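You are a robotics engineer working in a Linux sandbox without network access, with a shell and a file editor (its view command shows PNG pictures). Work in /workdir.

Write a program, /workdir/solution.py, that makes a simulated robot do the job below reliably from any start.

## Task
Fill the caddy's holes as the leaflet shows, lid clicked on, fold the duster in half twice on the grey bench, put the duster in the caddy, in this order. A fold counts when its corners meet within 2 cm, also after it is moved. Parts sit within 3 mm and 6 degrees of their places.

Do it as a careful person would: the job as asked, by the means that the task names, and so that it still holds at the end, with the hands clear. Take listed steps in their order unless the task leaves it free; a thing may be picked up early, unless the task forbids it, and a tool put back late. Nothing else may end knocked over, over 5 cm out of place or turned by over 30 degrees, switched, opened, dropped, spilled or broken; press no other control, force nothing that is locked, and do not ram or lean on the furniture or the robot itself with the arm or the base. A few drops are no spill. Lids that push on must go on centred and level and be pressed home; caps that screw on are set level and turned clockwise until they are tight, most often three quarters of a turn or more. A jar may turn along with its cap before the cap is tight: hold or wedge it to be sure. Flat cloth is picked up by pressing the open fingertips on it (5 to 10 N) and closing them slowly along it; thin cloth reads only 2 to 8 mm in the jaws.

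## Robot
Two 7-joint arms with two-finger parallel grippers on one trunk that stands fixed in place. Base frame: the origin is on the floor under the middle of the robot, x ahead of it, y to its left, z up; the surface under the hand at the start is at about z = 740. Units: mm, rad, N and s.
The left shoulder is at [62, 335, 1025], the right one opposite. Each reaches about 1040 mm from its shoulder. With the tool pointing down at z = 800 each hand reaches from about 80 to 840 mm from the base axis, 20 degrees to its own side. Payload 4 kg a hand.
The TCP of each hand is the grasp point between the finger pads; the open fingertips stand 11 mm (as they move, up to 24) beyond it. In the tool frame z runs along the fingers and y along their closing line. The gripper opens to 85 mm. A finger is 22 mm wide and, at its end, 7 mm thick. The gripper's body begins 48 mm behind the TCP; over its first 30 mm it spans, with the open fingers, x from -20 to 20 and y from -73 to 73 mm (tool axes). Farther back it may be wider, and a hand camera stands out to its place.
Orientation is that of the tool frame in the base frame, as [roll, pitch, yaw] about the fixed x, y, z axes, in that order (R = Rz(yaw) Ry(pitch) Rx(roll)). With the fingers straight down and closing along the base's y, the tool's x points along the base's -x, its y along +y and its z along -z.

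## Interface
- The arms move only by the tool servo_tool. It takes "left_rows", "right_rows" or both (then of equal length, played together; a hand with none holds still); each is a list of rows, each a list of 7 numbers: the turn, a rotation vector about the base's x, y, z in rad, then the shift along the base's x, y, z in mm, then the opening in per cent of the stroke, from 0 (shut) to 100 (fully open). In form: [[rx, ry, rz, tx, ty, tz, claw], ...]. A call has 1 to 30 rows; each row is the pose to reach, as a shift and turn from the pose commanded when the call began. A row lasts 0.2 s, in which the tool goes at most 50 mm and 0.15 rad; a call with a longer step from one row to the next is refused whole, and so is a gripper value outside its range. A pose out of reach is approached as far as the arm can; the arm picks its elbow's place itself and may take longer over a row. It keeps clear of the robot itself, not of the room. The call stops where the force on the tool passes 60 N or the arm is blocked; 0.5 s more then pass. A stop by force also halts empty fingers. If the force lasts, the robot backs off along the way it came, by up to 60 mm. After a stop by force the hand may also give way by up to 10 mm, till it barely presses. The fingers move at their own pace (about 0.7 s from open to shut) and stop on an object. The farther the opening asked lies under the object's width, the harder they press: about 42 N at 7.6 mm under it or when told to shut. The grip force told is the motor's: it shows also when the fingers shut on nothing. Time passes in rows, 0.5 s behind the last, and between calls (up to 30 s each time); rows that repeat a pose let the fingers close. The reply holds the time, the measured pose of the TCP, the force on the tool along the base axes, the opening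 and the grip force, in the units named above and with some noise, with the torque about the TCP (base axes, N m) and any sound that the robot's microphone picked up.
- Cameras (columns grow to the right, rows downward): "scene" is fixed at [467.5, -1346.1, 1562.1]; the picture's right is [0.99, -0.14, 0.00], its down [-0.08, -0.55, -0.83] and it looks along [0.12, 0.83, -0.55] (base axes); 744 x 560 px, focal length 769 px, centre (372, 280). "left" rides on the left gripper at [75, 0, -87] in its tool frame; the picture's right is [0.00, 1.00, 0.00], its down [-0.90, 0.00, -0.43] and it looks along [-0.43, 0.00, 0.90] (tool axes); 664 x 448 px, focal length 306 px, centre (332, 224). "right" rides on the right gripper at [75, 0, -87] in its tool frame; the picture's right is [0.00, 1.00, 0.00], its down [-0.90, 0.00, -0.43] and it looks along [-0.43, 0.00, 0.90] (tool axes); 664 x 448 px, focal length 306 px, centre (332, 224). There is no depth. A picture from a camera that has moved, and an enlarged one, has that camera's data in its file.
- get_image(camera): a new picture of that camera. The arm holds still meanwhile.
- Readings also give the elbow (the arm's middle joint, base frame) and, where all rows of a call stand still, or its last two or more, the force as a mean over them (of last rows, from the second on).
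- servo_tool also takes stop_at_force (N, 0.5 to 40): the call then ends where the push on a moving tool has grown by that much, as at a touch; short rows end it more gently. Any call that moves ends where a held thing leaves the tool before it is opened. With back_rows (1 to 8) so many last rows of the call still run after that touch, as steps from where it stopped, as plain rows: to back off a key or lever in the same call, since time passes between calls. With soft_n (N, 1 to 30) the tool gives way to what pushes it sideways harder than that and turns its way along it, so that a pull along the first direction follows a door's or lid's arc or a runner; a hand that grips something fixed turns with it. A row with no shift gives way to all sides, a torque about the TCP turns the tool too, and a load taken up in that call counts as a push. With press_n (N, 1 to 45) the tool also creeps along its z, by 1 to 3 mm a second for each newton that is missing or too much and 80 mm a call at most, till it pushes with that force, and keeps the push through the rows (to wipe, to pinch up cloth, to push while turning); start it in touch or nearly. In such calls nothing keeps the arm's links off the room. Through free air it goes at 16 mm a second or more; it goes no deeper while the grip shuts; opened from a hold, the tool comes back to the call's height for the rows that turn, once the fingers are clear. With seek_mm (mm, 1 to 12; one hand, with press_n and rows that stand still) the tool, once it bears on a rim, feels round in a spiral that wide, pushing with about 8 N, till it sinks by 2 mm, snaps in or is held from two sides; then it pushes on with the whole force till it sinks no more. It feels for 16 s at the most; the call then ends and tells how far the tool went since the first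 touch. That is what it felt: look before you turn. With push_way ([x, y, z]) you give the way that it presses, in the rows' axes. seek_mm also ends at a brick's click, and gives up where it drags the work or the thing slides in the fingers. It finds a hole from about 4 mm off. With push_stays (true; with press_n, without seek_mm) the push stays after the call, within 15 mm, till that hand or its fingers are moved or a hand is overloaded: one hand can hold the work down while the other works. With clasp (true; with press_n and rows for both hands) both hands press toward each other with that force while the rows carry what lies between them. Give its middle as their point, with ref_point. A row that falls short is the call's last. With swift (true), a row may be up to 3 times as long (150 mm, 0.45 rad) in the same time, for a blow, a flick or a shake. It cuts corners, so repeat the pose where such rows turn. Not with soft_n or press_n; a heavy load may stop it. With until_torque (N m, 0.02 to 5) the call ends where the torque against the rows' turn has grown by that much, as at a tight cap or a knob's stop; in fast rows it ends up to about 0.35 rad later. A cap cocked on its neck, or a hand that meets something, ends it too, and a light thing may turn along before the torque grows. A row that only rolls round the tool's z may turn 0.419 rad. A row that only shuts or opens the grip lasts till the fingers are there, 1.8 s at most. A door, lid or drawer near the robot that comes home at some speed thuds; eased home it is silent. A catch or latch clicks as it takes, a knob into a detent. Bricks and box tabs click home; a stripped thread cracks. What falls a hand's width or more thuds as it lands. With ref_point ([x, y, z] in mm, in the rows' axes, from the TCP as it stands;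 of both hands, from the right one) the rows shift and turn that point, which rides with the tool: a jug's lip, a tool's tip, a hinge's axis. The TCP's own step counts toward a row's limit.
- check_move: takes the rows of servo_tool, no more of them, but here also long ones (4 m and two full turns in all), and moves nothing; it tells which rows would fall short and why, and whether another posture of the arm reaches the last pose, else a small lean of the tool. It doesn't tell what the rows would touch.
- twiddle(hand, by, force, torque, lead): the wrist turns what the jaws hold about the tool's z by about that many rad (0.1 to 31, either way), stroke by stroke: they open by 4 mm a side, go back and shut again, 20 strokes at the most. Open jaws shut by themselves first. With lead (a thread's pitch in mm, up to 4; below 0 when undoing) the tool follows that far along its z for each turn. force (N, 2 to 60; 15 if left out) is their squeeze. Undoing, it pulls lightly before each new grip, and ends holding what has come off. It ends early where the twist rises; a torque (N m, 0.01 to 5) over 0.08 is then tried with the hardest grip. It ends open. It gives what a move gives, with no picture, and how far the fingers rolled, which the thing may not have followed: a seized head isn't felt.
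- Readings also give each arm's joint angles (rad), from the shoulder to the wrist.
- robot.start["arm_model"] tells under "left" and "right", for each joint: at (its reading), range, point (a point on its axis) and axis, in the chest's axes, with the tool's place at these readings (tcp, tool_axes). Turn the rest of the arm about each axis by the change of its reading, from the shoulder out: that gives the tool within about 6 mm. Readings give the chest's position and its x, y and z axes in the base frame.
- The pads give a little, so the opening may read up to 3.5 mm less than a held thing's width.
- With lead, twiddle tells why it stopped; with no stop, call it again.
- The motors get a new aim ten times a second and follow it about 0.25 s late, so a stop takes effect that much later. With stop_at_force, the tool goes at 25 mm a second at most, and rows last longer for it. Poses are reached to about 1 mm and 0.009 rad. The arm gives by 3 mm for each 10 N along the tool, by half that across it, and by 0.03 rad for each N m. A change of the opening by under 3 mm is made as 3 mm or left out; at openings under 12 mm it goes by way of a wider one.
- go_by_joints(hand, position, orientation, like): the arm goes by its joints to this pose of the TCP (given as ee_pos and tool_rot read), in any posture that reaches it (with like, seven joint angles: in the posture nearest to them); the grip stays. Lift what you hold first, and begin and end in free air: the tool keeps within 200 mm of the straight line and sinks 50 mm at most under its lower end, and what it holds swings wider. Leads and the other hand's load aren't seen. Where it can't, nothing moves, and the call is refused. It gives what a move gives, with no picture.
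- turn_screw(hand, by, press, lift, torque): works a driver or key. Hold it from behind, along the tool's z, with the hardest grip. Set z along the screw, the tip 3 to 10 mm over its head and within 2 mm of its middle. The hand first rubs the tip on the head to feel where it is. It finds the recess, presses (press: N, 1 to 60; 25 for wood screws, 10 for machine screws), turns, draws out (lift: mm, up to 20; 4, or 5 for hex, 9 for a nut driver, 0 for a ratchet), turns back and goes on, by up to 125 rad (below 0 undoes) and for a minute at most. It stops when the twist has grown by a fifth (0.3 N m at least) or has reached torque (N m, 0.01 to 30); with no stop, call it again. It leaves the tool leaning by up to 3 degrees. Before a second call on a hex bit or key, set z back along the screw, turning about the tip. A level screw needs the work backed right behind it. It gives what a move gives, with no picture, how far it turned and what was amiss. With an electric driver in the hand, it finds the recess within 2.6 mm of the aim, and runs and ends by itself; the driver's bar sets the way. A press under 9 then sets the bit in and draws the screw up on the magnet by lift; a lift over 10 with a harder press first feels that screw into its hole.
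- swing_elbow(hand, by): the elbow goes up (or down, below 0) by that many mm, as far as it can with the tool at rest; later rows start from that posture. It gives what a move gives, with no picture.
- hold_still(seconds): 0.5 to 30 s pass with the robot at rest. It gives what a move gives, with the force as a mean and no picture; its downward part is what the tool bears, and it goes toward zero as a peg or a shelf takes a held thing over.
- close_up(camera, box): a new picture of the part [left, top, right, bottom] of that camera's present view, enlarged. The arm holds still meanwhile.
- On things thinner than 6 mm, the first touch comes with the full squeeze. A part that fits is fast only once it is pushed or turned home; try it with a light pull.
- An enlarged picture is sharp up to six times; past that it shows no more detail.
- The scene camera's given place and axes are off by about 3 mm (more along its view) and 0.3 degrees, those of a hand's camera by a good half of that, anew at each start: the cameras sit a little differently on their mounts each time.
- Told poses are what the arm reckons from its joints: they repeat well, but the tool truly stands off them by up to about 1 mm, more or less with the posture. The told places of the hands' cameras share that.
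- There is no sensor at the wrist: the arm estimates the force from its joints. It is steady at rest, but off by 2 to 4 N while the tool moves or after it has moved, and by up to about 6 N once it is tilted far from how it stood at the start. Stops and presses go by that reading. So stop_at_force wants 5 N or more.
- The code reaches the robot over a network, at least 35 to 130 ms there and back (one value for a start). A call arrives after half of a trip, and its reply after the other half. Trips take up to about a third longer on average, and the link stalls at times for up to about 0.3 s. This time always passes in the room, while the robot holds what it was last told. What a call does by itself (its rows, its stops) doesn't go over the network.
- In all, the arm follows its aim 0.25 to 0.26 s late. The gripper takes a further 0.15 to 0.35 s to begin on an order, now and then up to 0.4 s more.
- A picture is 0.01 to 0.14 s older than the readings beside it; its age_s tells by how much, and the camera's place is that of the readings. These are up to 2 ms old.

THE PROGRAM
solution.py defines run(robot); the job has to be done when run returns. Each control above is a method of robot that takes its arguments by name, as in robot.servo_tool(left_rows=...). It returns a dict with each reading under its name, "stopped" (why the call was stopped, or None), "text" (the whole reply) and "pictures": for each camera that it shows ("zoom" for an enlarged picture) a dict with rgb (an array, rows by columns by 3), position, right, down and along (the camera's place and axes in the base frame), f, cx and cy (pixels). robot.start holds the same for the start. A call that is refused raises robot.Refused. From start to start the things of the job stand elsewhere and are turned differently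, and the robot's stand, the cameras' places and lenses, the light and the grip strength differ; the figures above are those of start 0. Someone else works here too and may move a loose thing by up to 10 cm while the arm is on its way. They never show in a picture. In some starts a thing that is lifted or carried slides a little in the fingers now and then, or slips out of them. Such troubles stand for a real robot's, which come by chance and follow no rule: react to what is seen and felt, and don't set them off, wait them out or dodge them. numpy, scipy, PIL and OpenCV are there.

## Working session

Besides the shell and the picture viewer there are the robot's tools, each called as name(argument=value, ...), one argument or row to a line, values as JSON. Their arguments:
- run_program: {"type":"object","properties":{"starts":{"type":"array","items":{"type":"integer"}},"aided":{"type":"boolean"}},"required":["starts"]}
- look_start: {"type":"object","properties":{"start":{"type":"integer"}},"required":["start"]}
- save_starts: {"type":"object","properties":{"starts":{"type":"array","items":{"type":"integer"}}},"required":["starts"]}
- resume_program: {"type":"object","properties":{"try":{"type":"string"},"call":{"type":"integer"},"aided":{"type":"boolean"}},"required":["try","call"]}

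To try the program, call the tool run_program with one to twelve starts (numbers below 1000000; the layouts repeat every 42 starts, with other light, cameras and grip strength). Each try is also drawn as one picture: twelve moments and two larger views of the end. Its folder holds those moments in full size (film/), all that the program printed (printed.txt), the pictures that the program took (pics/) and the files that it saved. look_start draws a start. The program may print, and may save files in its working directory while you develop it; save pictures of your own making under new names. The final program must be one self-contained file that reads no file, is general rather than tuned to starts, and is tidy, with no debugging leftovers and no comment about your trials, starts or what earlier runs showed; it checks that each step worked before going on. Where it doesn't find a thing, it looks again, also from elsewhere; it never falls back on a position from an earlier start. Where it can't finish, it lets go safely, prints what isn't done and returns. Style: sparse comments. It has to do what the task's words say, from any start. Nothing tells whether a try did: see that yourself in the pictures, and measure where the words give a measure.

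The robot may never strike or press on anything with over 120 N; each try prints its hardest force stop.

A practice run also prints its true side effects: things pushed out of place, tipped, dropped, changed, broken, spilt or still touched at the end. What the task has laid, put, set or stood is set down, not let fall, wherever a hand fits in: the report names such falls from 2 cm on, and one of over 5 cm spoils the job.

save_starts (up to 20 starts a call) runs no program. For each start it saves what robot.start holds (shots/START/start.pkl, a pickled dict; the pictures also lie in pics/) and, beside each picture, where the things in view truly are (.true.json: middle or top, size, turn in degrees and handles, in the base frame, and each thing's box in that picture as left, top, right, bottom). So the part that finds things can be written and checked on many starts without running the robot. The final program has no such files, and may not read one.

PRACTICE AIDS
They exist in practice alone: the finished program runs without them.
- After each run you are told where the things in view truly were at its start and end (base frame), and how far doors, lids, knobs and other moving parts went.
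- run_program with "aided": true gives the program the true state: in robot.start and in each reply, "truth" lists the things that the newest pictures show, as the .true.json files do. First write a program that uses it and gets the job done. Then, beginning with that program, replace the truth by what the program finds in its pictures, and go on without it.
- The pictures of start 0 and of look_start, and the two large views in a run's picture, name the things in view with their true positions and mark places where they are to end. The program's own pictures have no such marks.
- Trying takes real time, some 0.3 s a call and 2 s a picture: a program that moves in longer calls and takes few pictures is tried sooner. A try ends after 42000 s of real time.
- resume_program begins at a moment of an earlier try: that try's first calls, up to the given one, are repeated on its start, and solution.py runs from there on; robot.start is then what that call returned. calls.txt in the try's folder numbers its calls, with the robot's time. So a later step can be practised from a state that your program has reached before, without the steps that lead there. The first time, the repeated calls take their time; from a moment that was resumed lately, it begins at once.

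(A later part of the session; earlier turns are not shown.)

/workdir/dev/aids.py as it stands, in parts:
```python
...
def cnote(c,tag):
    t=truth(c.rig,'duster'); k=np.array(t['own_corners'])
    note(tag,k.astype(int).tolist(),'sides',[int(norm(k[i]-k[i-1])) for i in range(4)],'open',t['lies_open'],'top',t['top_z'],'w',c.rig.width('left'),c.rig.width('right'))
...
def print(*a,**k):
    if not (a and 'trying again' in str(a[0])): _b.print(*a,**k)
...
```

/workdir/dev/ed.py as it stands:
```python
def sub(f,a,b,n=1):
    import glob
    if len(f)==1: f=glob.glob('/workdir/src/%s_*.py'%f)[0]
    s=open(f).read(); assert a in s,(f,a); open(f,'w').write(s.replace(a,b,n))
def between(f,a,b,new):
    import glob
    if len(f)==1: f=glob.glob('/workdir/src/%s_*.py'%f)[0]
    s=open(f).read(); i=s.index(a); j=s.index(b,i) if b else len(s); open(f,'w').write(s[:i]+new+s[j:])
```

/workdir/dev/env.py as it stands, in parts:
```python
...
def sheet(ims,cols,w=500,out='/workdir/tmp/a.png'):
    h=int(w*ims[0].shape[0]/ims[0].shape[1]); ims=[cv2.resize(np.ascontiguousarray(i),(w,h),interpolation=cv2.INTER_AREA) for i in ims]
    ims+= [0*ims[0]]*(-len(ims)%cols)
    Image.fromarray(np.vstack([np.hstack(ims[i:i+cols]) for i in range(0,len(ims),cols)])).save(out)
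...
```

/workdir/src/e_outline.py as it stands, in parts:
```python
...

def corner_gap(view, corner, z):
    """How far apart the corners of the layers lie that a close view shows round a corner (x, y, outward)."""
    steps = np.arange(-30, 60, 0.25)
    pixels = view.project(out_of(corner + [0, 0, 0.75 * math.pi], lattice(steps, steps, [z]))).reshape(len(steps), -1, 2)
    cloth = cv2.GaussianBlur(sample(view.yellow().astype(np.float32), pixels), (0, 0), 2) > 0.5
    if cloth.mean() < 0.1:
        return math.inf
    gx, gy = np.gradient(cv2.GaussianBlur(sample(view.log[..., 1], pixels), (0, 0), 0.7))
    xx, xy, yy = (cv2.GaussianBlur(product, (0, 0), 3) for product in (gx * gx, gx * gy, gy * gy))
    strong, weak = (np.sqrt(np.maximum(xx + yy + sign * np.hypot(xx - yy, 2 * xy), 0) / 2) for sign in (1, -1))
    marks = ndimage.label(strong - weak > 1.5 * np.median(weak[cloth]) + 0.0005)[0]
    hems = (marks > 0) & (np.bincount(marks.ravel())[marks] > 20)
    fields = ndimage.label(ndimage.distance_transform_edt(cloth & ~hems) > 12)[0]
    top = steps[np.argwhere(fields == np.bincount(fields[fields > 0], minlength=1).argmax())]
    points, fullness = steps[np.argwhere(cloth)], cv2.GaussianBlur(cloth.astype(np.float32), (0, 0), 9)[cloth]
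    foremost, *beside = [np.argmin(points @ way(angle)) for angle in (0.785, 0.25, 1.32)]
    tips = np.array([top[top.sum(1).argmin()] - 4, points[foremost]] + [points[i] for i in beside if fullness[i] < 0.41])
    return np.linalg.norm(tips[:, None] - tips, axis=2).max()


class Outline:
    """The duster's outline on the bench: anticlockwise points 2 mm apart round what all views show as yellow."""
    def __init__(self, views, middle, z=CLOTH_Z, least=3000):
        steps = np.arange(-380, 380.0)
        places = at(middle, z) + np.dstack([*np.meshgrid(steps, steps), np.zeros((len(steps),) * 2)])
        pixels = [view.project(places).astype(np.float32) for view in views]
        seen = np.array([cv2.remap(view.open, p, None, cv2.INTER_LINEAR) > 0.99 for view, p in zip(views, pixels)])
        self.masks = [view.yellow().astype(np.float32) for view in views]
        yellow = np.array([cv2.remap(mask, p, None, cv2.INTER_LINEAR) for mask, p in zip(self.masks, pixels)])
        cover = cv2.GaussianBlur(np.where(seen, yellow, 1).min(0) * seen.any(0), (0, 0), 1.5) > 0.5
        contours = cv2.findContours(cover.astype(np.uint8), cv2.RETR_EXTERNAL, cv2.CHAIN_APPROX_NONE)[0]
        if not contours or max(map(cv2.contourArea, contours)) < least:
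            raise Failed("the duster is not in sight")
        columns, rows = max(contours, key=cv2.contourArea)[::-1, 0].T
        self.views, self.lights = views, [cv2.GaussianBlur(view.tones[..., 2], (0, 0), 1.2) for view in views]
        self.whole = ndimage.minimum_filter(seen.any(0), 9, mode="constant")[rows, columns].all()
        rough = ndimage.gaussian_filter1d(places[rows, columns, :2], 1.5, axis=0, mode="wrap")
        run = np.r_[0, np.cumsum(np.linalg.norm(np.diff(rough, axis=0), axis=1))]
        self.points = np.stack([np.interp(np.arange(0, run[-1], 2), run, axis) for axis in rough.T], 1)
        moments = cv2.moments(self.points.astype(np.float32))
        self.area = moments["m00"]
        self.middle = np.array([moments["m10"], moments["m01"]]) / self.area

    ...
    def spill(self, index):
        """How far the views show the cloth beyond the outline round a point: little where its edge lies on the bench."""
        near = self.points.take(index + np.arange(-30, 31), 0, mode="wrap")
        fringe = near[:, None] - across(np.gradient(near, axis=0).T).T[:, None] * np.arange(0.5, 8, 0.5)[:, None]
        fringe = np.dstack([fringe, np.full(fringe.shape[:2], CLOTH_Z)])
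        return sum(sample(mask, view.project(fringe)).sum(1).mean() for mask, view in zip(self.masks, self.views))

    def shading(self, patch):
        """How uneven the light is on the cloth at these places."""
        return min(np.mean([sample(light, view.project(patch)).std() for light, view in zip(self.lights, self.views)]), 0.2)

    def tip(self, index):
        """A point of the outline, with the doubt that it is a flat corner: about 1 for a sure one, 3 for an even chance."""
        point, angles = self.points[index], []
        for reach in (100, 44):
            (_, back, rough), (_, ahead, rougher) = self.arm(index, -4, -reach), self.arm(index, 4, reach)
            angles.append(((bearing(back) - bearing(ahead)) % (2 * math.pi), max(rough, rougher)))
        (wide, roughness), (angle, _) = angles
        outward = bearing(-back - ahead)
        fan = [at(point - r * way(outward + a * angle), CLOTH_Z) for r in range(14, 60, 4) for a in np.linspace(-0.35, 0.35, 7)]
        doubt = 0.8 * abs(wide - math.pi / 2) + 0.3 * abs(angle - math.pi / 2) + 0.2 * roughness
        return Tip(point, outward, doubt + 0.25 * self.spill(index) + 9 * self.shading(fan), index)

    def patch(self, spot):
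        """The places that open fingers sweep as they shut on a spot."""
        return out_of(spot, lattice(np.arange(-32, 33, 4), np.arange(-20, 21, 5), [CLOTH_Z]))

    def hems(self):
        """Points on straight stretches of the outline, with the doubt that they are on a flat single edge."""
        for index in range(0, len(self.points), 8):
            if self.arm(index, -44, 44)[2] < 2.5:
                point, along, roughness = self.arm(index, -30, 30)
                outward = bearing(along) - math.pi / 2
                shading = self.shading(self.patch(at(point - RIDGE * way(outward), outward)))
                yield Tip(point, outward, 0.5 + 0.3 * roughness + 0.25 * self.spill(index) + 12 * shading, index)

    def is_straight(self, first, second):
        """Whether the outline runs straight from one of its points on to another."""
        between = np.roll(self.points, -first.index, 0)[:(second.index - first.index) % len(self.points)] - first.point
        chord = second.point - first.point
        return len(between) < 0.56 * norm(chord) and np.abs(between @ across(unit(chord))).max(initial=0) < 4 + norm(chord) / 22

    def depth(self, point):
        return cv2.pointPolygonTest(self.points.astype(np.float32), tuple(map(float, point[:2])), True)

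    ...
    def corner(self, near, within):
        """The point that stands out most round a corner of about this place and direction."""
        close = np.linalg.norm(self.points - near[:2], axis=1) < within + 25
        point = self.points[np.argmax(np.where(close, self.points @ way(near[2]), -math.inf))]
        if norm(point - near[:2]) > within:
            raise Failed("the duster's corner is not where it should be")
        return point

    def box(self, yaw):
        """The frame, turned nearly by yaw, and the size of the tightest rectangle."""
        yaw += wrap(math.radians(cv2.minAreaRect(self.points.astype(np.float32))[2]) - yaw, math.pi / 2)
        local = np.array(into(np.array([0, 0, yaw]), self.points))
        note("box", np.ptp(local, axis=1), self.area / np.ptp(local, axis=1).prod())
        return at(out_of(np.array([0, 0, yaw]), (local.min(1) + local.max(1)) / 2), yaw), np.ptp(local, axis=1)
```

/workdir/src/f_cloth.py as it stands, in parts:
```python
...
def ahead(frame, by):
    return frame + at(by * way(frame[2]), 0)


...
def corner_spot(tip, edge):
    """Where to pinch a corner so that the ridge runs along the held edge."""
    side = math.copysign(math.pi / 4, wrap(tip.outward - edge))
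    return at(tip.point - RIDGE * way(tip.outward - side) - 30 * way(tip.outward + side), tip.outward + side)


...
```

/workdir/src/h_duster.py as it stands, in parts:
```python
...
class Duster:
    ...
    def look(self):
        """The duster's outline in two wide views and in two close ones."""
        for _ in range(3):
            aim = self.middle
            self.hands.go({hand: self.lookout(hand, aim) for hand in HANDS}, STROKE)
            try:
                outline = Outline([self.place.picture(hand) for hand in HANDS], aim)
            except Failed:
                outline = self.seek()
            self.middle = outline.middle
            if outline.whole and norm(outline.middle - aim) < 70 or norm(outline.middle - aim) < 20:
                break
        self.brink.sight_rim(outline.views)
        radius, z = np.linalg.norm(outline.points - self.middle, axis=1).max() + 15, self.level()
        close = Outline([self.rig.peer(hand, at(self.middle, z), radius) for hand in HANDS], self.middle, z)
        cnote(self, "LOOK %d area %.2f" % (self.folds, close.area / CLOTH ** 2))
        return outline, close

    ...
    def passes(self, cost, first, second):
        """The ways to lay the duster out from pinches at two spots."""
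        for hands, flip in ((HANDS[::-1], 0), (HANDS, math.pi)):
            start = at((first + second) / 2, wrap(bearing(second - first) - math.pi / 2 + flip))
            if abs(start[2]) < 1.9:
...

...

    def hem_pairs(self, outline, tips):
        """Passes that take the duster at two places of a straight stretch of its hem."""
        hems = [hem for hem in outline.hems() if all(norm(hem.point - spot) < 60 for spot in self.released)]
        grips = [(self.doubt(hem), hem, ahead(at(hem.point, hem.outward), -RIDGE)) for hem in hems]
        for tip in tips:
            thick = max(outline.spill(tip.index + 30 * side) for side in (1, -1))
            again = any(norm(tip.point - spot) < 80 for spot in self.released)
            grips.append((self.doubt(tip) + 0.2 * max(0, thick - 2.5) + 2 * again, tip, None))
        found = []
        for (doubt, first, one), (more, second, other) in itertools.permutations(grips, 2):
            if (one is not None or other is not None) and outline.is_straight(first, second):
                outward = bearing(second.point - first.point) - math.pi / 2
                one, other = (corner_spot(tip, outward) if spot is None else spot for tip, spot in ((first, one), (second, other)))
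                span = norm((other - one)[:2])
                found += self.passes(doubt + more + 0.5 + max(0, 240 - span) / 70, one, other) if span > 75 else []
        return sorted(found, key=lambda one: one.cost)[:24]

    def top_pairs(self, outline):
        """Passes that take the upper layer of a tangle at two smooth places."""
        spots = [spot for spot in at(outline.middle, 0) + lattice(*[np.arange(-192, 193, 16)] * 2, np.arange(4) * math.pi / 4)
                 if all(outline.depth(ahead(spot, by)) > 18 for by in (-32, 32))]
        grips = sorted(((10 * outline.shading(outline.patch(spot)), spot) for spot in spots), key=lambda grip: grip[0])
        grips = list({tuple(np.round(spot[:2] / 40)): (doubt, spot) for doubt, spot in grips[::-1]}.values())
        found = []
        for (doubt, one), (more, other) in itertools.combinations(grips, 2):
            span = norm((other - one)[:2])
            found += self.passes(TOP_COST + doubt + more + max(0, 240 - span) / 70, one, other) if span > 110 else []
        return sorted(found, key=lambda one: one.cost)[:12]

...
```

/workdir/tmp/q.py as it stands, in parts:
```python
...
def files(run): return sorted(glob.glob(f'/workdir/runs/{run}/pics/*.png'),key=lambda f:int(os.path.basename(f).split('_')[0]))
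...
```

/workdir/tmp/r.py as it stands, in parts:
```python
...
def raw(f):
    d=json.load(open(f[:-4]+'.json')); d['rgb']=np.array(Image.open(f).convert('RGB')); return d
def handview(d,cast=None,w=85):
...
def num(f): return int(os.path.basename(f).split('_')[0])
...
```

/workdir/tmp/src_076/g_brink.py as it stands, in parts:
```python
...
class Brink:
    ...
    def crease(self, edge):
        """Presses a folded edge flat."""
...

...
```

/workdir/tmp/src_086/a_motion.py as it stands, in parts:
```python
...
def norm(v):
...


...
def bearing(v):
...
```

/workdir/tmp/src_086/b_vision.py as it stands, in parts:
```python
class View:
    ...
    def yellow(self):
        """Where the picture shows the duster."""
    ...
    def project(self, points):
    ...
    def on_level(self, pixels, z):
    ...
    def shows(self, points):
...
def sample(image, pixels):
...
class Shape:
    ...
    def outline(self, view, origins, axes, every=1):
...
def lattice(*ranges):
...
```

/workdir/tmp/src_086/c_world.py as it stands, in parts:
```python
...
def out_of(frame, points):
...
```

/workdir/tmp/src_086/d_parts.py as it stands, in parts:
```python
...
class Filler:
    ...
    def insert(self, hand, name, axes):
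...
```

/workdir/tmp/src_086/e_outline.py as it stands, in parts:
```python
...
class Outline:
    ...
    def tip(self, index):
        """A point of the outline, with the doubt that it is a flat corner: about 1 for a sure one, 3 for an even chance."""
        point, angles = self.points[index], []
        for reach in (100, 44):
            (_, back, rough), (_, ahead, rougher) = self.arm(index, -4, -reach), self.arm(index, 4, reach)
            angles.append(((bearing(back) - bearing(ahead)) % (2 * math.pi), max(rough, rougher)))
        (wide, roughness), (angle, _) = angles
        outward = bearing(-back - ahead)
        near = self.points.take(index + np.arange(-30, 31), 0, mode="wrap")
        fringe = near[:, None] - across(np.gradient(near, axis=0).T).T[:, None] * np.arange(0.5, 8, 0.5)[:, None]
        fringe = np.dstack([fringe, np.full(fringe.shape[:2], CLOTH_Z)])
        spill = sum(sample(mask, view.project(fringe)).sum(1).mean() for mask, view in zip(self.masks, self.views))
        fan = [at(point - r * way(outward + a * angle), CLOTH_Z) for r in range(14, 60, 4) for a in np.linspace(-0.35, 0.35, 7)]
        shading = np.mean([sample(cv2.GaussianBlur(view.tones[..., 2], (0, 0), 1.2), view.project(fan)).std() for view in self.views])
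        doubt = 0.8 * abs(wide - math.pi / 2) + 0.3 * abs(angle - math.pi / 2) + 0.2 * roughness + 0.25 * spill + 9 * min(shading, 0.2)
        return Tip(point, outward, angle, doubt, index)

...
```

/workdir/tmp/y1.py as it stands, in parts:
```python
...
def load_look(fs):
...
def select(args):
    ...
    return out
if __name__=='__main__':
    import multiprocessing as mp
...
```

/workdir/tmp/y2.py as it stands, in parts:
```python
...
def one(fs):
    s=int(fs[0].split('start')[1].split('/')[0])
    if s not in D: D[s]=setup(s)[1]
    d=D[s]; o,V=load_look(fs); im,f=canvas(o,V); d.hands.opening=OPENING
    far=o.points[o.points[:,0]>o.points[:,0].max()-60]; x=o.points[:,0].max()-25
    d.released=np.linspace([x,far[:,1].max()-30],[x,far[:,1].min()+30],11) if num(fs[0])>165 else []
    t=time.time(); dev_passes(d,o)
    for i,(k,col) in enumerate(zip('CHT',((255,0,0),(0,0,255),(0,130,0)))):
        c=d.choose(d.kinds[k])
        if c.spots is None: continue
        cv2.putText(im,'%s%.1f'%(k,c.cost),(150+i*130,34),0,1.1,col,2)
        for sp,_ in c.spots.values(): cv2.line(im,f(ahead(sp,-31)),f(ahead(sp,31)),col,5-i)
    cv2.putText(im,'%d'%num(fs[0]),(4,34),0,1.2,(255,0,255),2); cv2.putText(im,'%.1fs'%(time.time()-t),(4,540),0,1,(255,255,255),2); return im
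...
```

View /workdir/tmp/a.png

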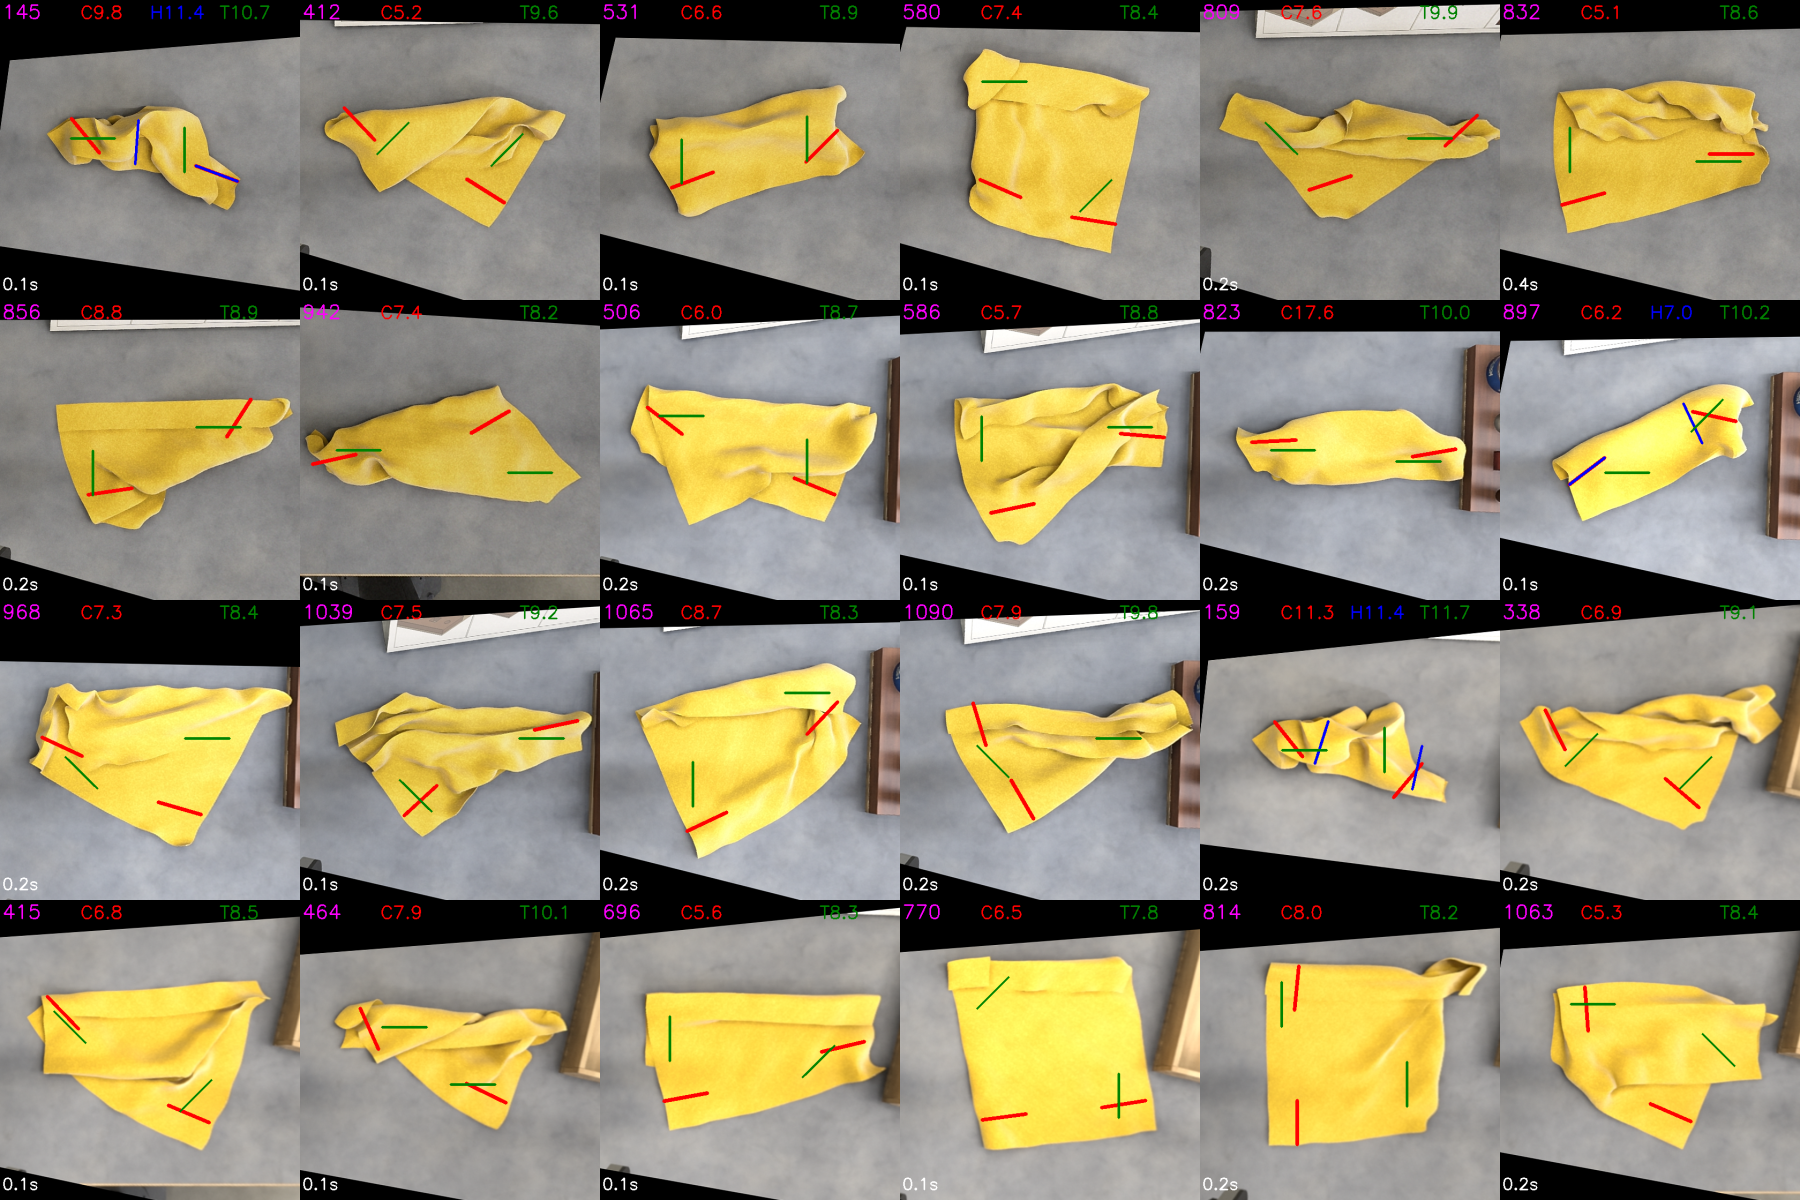

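```bash
cd /workdir; python3 - <<'EOF'
import sys; sys.path.insert(0,'dev')
from ed import *
sub('e','lattice(np.arange(-32, 33, 4), np.arange(-20, 21, 5), [CLOTH_Z])','lattice(np.arange(-20, 21, 5), np.arange(-32, 33, 4), [CLOTH_Z])')
sub('e','self.patch(at(point - RIDGE * way(outward), outward))','self.patch(at(point - RIDGE * way(outward), bearing(along)))')
sub('h','norm(hem.point - spot) < 60','norm(hem.point - spot) > 60')
sub('h','ahead(at(hem.point, hem.outward), -RIDGE))','ahead(at(hem.point, hem.outward), -RIDGE) + QUARTER)')
sub('h','outline.depth(ahead(spot, by))','outline.depth(out_of(spot, (0, by)))')
EOF
sed -i 's/f(ahead(sp,-31)),f(ahead(sp,31))/f(out_of(sp,(0,-31))),f(out_of(sp,(0,31)))/' tmp/y2.py
python3 tmp/y2.py 6 300 086_start100 145 412 531 580 809 832 856 942 086_start101 506 586 823 897 968 1039 1065 1090 086_start104 159 338 415 464 696 770 814 1063
```

```text
(no output)
```

View /workdir/tmp/a.png

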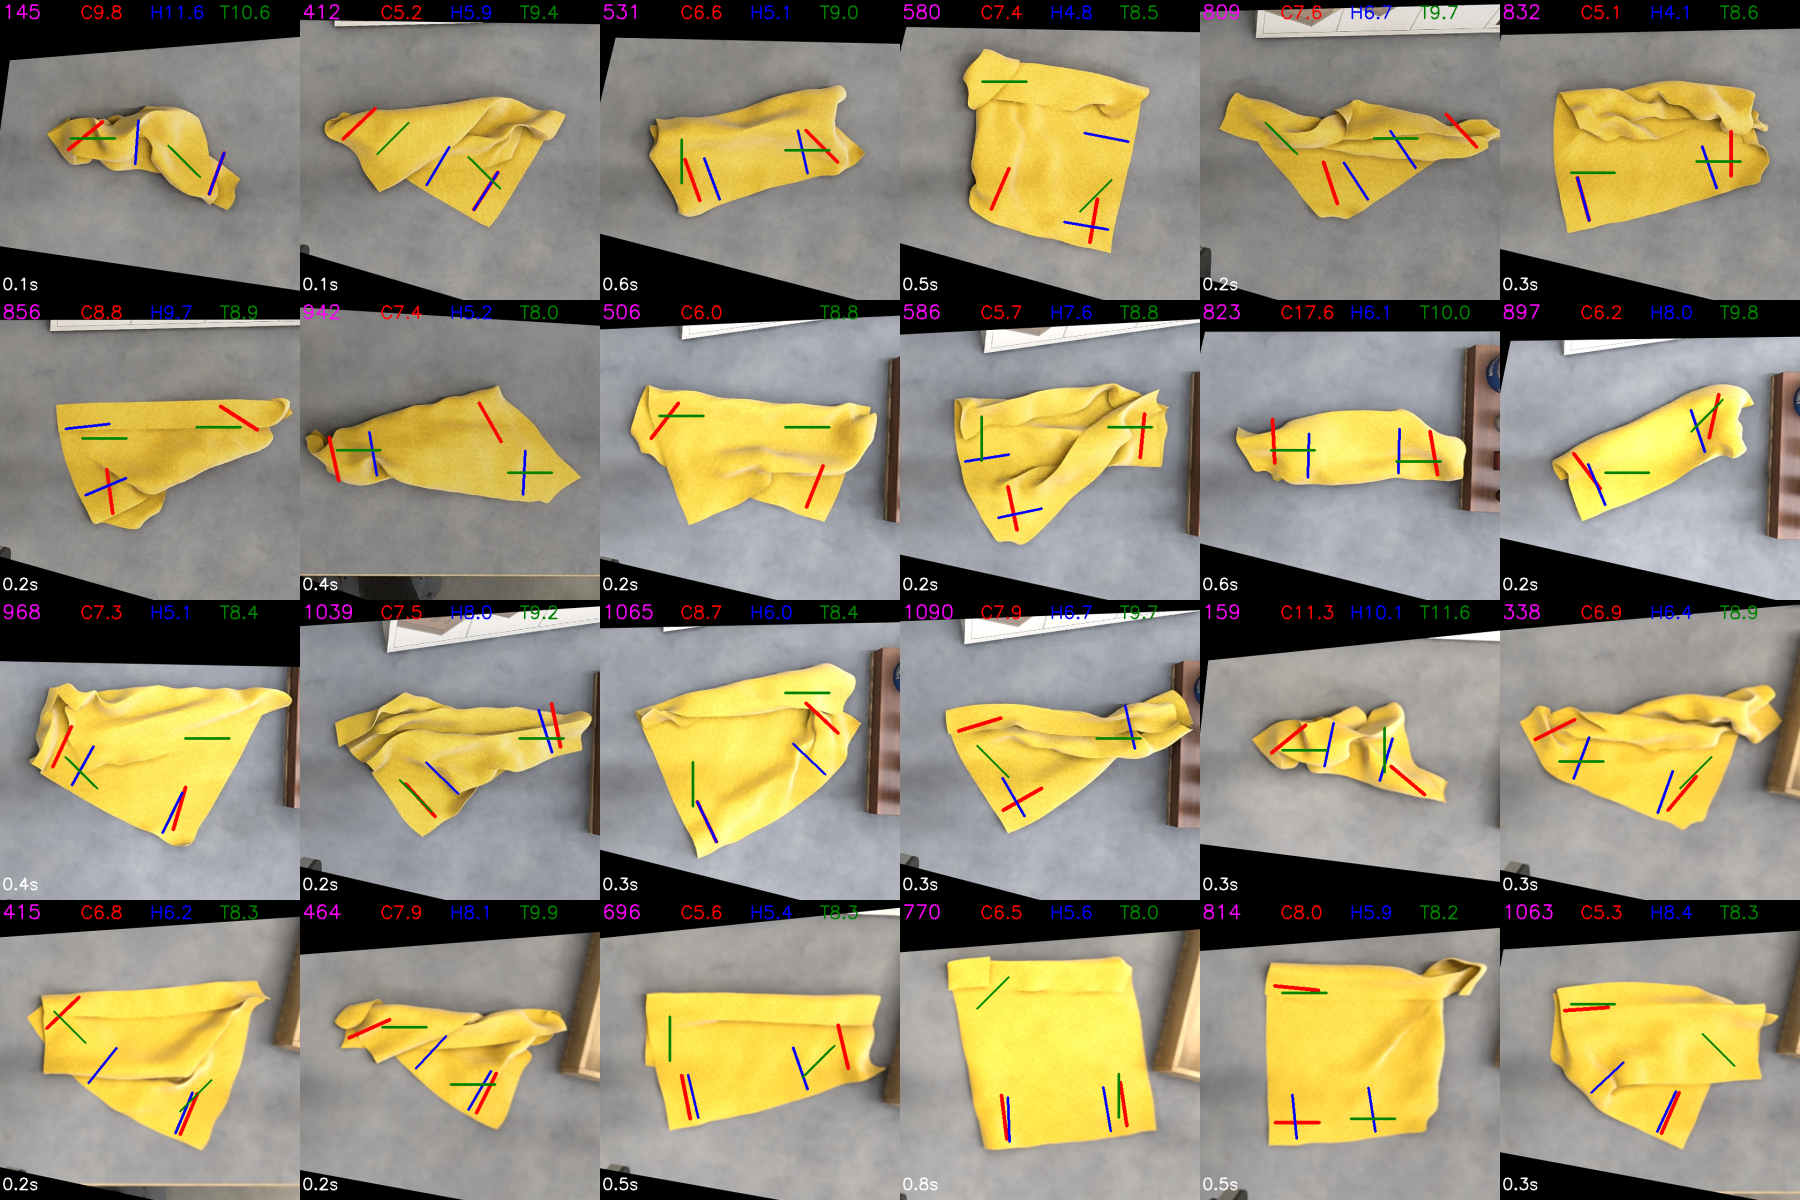

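```bash
cd /workdir; cat > tmp/y3.py <<'EOF'
import sys; sys.path.insert(0,'/workdir/tmp')
from y1 import *
def one(fs):
    o,V=load_look(fs); s=np.arange(210,-210,-.5); P=at(o.middle,742)+np.dstack([*np.meshgrid(s,s,indexing='ij'),np.zeros((len(s),)*2)])
    M=[]
    for v in V:
        px=v.project(P).astype(np.float32)
        g=cv2.GaussianBlur(cv2.remap(v.log[...,1],px,None,cv2.INTER_LINEAR),(0,0),1.4)
        gx,gy=np.gradient(g)
        xx,xy,yy=(cv2.GaussianBlur(p,(0,0),4) for p in (gx*gx,gx*gy,gy*gy))
        M.append(2*np.sqrt(np.hypot(xx-yy,2*xy)))
    m=np.mean(M,0); y=cv2.remap(V[0].yellow().astype(np.float32),V[0].project(P).astype(np.float32),None,cv2.INTER_LINEAR)>.5
    im=cv2.applyColorMap(np.uint8(np.clip(m/.04,0,1)*255),cv2.COLORMAP_JET)[...,::-1].copy()
    cv2.putText(im,'%d %.4f'%(num(fs[0]),np.percentile(m[y],25)),(4,44),0,1.6,(255,255,255),2); return im
if __name__=='__main__':
    import multiprocessing as mp
    sheet(mp.Pool(2).map(one,select(sys.argv[3:])),int(sys.argv[1]),int(sys.argv[2]))
EOF
python3 tmp/y3.py 4 330 086_start100 412 580 809 832 086_start101 968 1039 1065 1090 086_start104 338 415 464 1063
```

```text
(no output)
```

View /workdir/tmp/a.png

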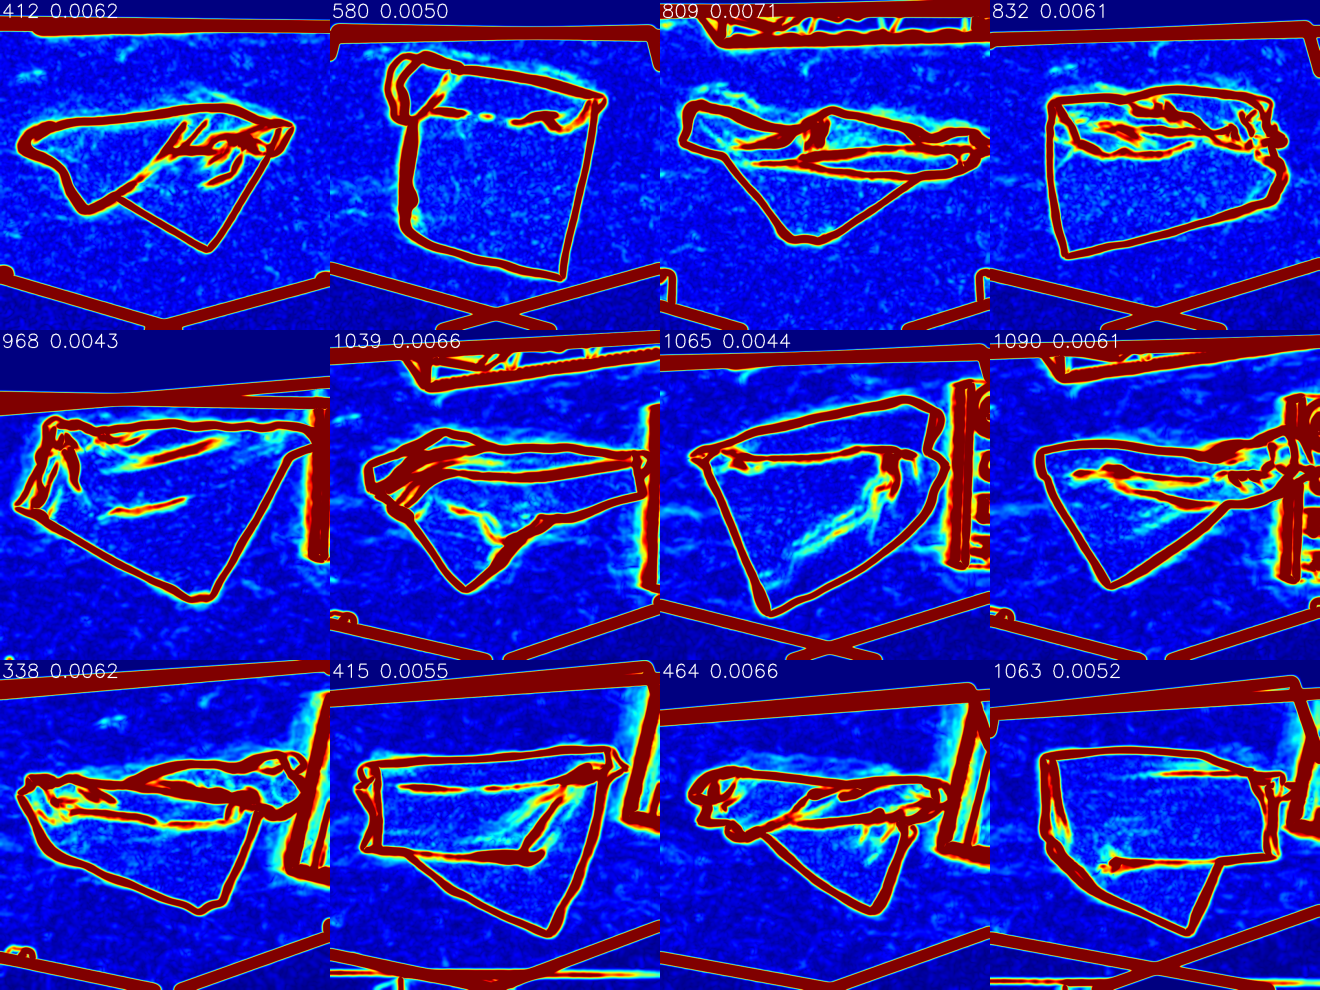

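```bash
cd /workdir; python3 - <<'EOF'
import sys; sys.path.insert(0,'dev')
from ed import *
sub('e','def corner_gap(view','''def contrasts(view, pixels, fine, wide):
    """How much the light changes from pixel to pixel of a grid, across and along the lines that it shows."""
    gx, gy = np.gradient(cv2.GaussianBlur(sample(view.log[..., 1], pixels), (0, 0), fine))
    xx, xy, yy = (cv2.GaussianBlur(product, (0, 0), wide) for product in (gx * gx, gx * gy, gy * gy))
    return [np.sqrt(np.maximum(xx + yy + sign * np.hypot(xx - yy, 2 * xy), 0) / 2) for sign in (1, -1)]


def corner_gap(view''')
between('e','    gx, gy = np.gradient(cv2.GaussianBlur(sample(view.log[..., 1], pixels), (0, 0), 0.7))','    marks = ','    strong, weak = contrasts(view, pixels, 0.7, 3)\n')
sub('e','        self.views, self.lights = views, [cv2.GaussianBlur(view.tones[..., 2], (0, 0), 1.2) for view in views]\n','        self.views = self.close_views = views\n')
between('e','    def shading(self','    def tip(self','''    def crease(self, frame, length=36, width=62):
        """0 where the cloth is smooth round a place, up to 2 where a fold or an edge runs there."""
        steps = [np.arange(-size / 2, size / 2, 0.5) for size in (length, width)]
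        places = out_of(frame, lattice(*steps, [CLOTH_Z])).reshape(len(steps[0]), -1, 3)
        found = [contrasts(view, view.project(places), 1.4, 4) for view in self.close_views]
        return np.interp(np.mean([np.sqrt(strong ** 2 - weak ** 2).max() for strong, weak in found]), (0.008, 0.02, 0.06), (0, 1.3, 2))

''')
sub('e','''        return Tip(point, outward, doubt + 0.25 * self.spill(index) + 9 * self.shading(fan), index)''',
'''        shading = np.mean([sample(cv2.GaussianBlur(view.tones[..., 2], (0, 0), 1.2), view.project(fan)).std() for view in self.views])
        return Tip(point, outward, doubt + 0.25 * self.spill(index) + 9 * min(shading, 0.2), index)''')
between('e','    def patch(self','    def hems(self','')
between('e','                shading = self.shading(self.patch(','    def is_straight','''                crease = self.crease(at(point - RIDGE * way(outward), bearing(along)))
                yield Tip(point, outward, 0.6 + 0.3 * roughness + 0.25 * self.spill(index) + crease, index)

''')
sub('e','''    def box(self, yaw):''','''    def bluntness(self, point):
        """How far the outline stays behind the meeting of the two edges that run to a corner of it."""
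        index = np.linalg.norm(self.points - point, axis=1).argmin()
        (one, back, _), (other, ahead, _) = self.arm(index, -34, -74), self.arm(index, 34, 74)
        meeting = one + back * np.linalg.lstsq(np.c_[back, -ahead], other - one, rcond=None)[0][0]
        return -self.depth(meeting)

    def box(self, yaw):''')
between('h','    def hem_pairs(self','    def top_pairs(self','''    def hem_pairs(self, outline, tips):
        """Passes that take the duster at two places of a straight stretch of its hem."""
        grips = []
        for hem in outline.hems():
            if all(norm(hem.point - spot) > 60 for spot in self.released):
                crowded = sum(max(0, 62 - norm(hem.point - tip.point)) / 25 for tip in tips)
                grips.append((self.doubt(hem) + crowded, hem, ahead(at(hem.point, hem.outward), -RIDGE) + QUARTER))
        for tip in tips:
            thick = max(outline.spill(tip.index + 30 * side) for side in (1, -1))
            again = any(norm(tip.point - spot) < 80 for spot in self.released)
            grips.append((self.doubt(tip) + 0.2 * max(0, thick - 2.5) + 2 * again, tip, None))
        found = []
        for (doubt, first, one), (more, second, other) in itertools.permutations(grips, 2):
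            corners = (one is None) + (other is None)
            if corners < 2 and outline.is_straight(first, second):
                outward = bearing(second.point - first.point) - math.pi / 2
                one, other = (corner_spot(tip, outward) if spot is None else spot for tip, spot in ((first, one), (second, other)))
                span = norm((other - one)[:2])
                if span > 70:
                    between = outline.crease(ahead(at((one + other) / 2, outward), 8), 16, span)
                    cost = doubt + more + 0.5 * between + max(0, 260 - span) / 80 + 2.5 * (corners == 0 and outline.area < 0.5 * CLOTH ** 2)
                    found += self.passes(cost, one, other)
        return sorted(found, key=lambda one: one.cost)[:24]

''')
sub('h','(10 * outline.shading(outline.patch(spot)), spot)','(outline.crease(spot), spot)')
sub('h','''        cnote(self, "LOOK %d''','''        outline.close_views = close.views
        cnote(self, "LOOK %d''')
EOF
python3 tmp/y2.py 6 300 086_start100 145 412 531 580 809 832 856 942 086_start101 506 586 823 897 968 1039 1065 1090 086_start104 159 338 415 464 696 770 814 1063
cat > tmp/y4.py <<'EOF'
import sys; sys.path.insert(0,'/workdir/tmp')
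from y1 import *
for r,ns in (('086_start100',(319,966,1003,1025)),('086_start101',(212,610,629,653)),('086_start104',(364,620,857,878,921,1091,1124)),('086_start105',(247,382,517,648,753,804,935,1056))):
    for fs in select([r]+[str(n) for n in ns]):
        o,V=load_look(fs); c=Outline(V,o.middle)
        print(r[-3:],num(fs[0]),['%.1f/%.1f'%tuple(k.bluntness(k.points[np.argmax(k.points@[-1,s])]) for k in (o,c)) for s in (1,-1)],end=' | ')
print()
for r,ns in (('086_start100',(343,344)),('086_start101',(677,678)),('086_start104',(389,390,643,644,944,945,1148,1149))):
    for f in files(r):
        if num(f) in ns:
            v=handview(raw(f),None,2); p=v.on_level(v.size/2,741.5)[:2]; c=Outline([v],p,least=300)
            q=c.corner(at(p,bearing(p-c.middle)),60); print(r[-3:],num(f),'%.1f'%c.bluntness(q),end=' | ')
EOF
python3 tmp/y4.py
```

```text
100 319 ['16.4/16.0', '3.6/3.1'] | 100 966 ['9.1/9.6', '-1.2/-1.1'] | 100 1003 ['11.5/12.2', '3.4/4.7'] | 100 1025 ['2.8/3.5', '12.6/12.8'] | 101 212 ['5.5/4.6', '1.9/1.1'] | 101 610 ['3.8/4.0', '-1.8/-1.3'] | 101 629 ['23.0/23.0', '1.2/0.6'] | 101 653 ['10.3/8.2', '0.7/-0.7'] | 104 364 ['12.6/13.0', '2.5/1.6'] | 104 620 ['5.0/5.4', '-1.2/-0.7'] | 104 857 ['7.8/35.6', '0.5/-0.5'] | 104 878 ['-0.4/0.1', '5.4/5.2'] | 104 921 ['2.3/3.4', '6.8/6.6'] | 104 1091 ['10.1/8.6', '-2.1/-2.0'] | 104 1124 ['8.9/7.6', '0.2/1.7'] | 105 247 ['1.3/2.0', '3.5/3.6'] | 105 382 ['-1.0/0.6', '2.0/0.7'] | 105 517 ['3.7/3.2', '2.9/3.2'] | 105 648 ['6.3/7.2', '3.3/3.3'] | 105 753 ['1.6/2.6', '1.8/2.8'] | 105 804 ['2.4/1.1', '2.6/1.8'] | 105 935 ['0.9/1.7', '5.2/5.5'] | 105 1056 ['2.3/3.0', '5.0/5.6'] | 
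100 343 30.8 | 100 344 3.5 | 101 677 -0.2 | 101 678 13.8 | 104 389 162.2 | 104 390 2.3 | 104 643 11.0 | 104 644 7.6 | 104 944 8.0 | 104 945 0.2 | 104 1148 0.1 | 104 1149 -0.0 | 
```

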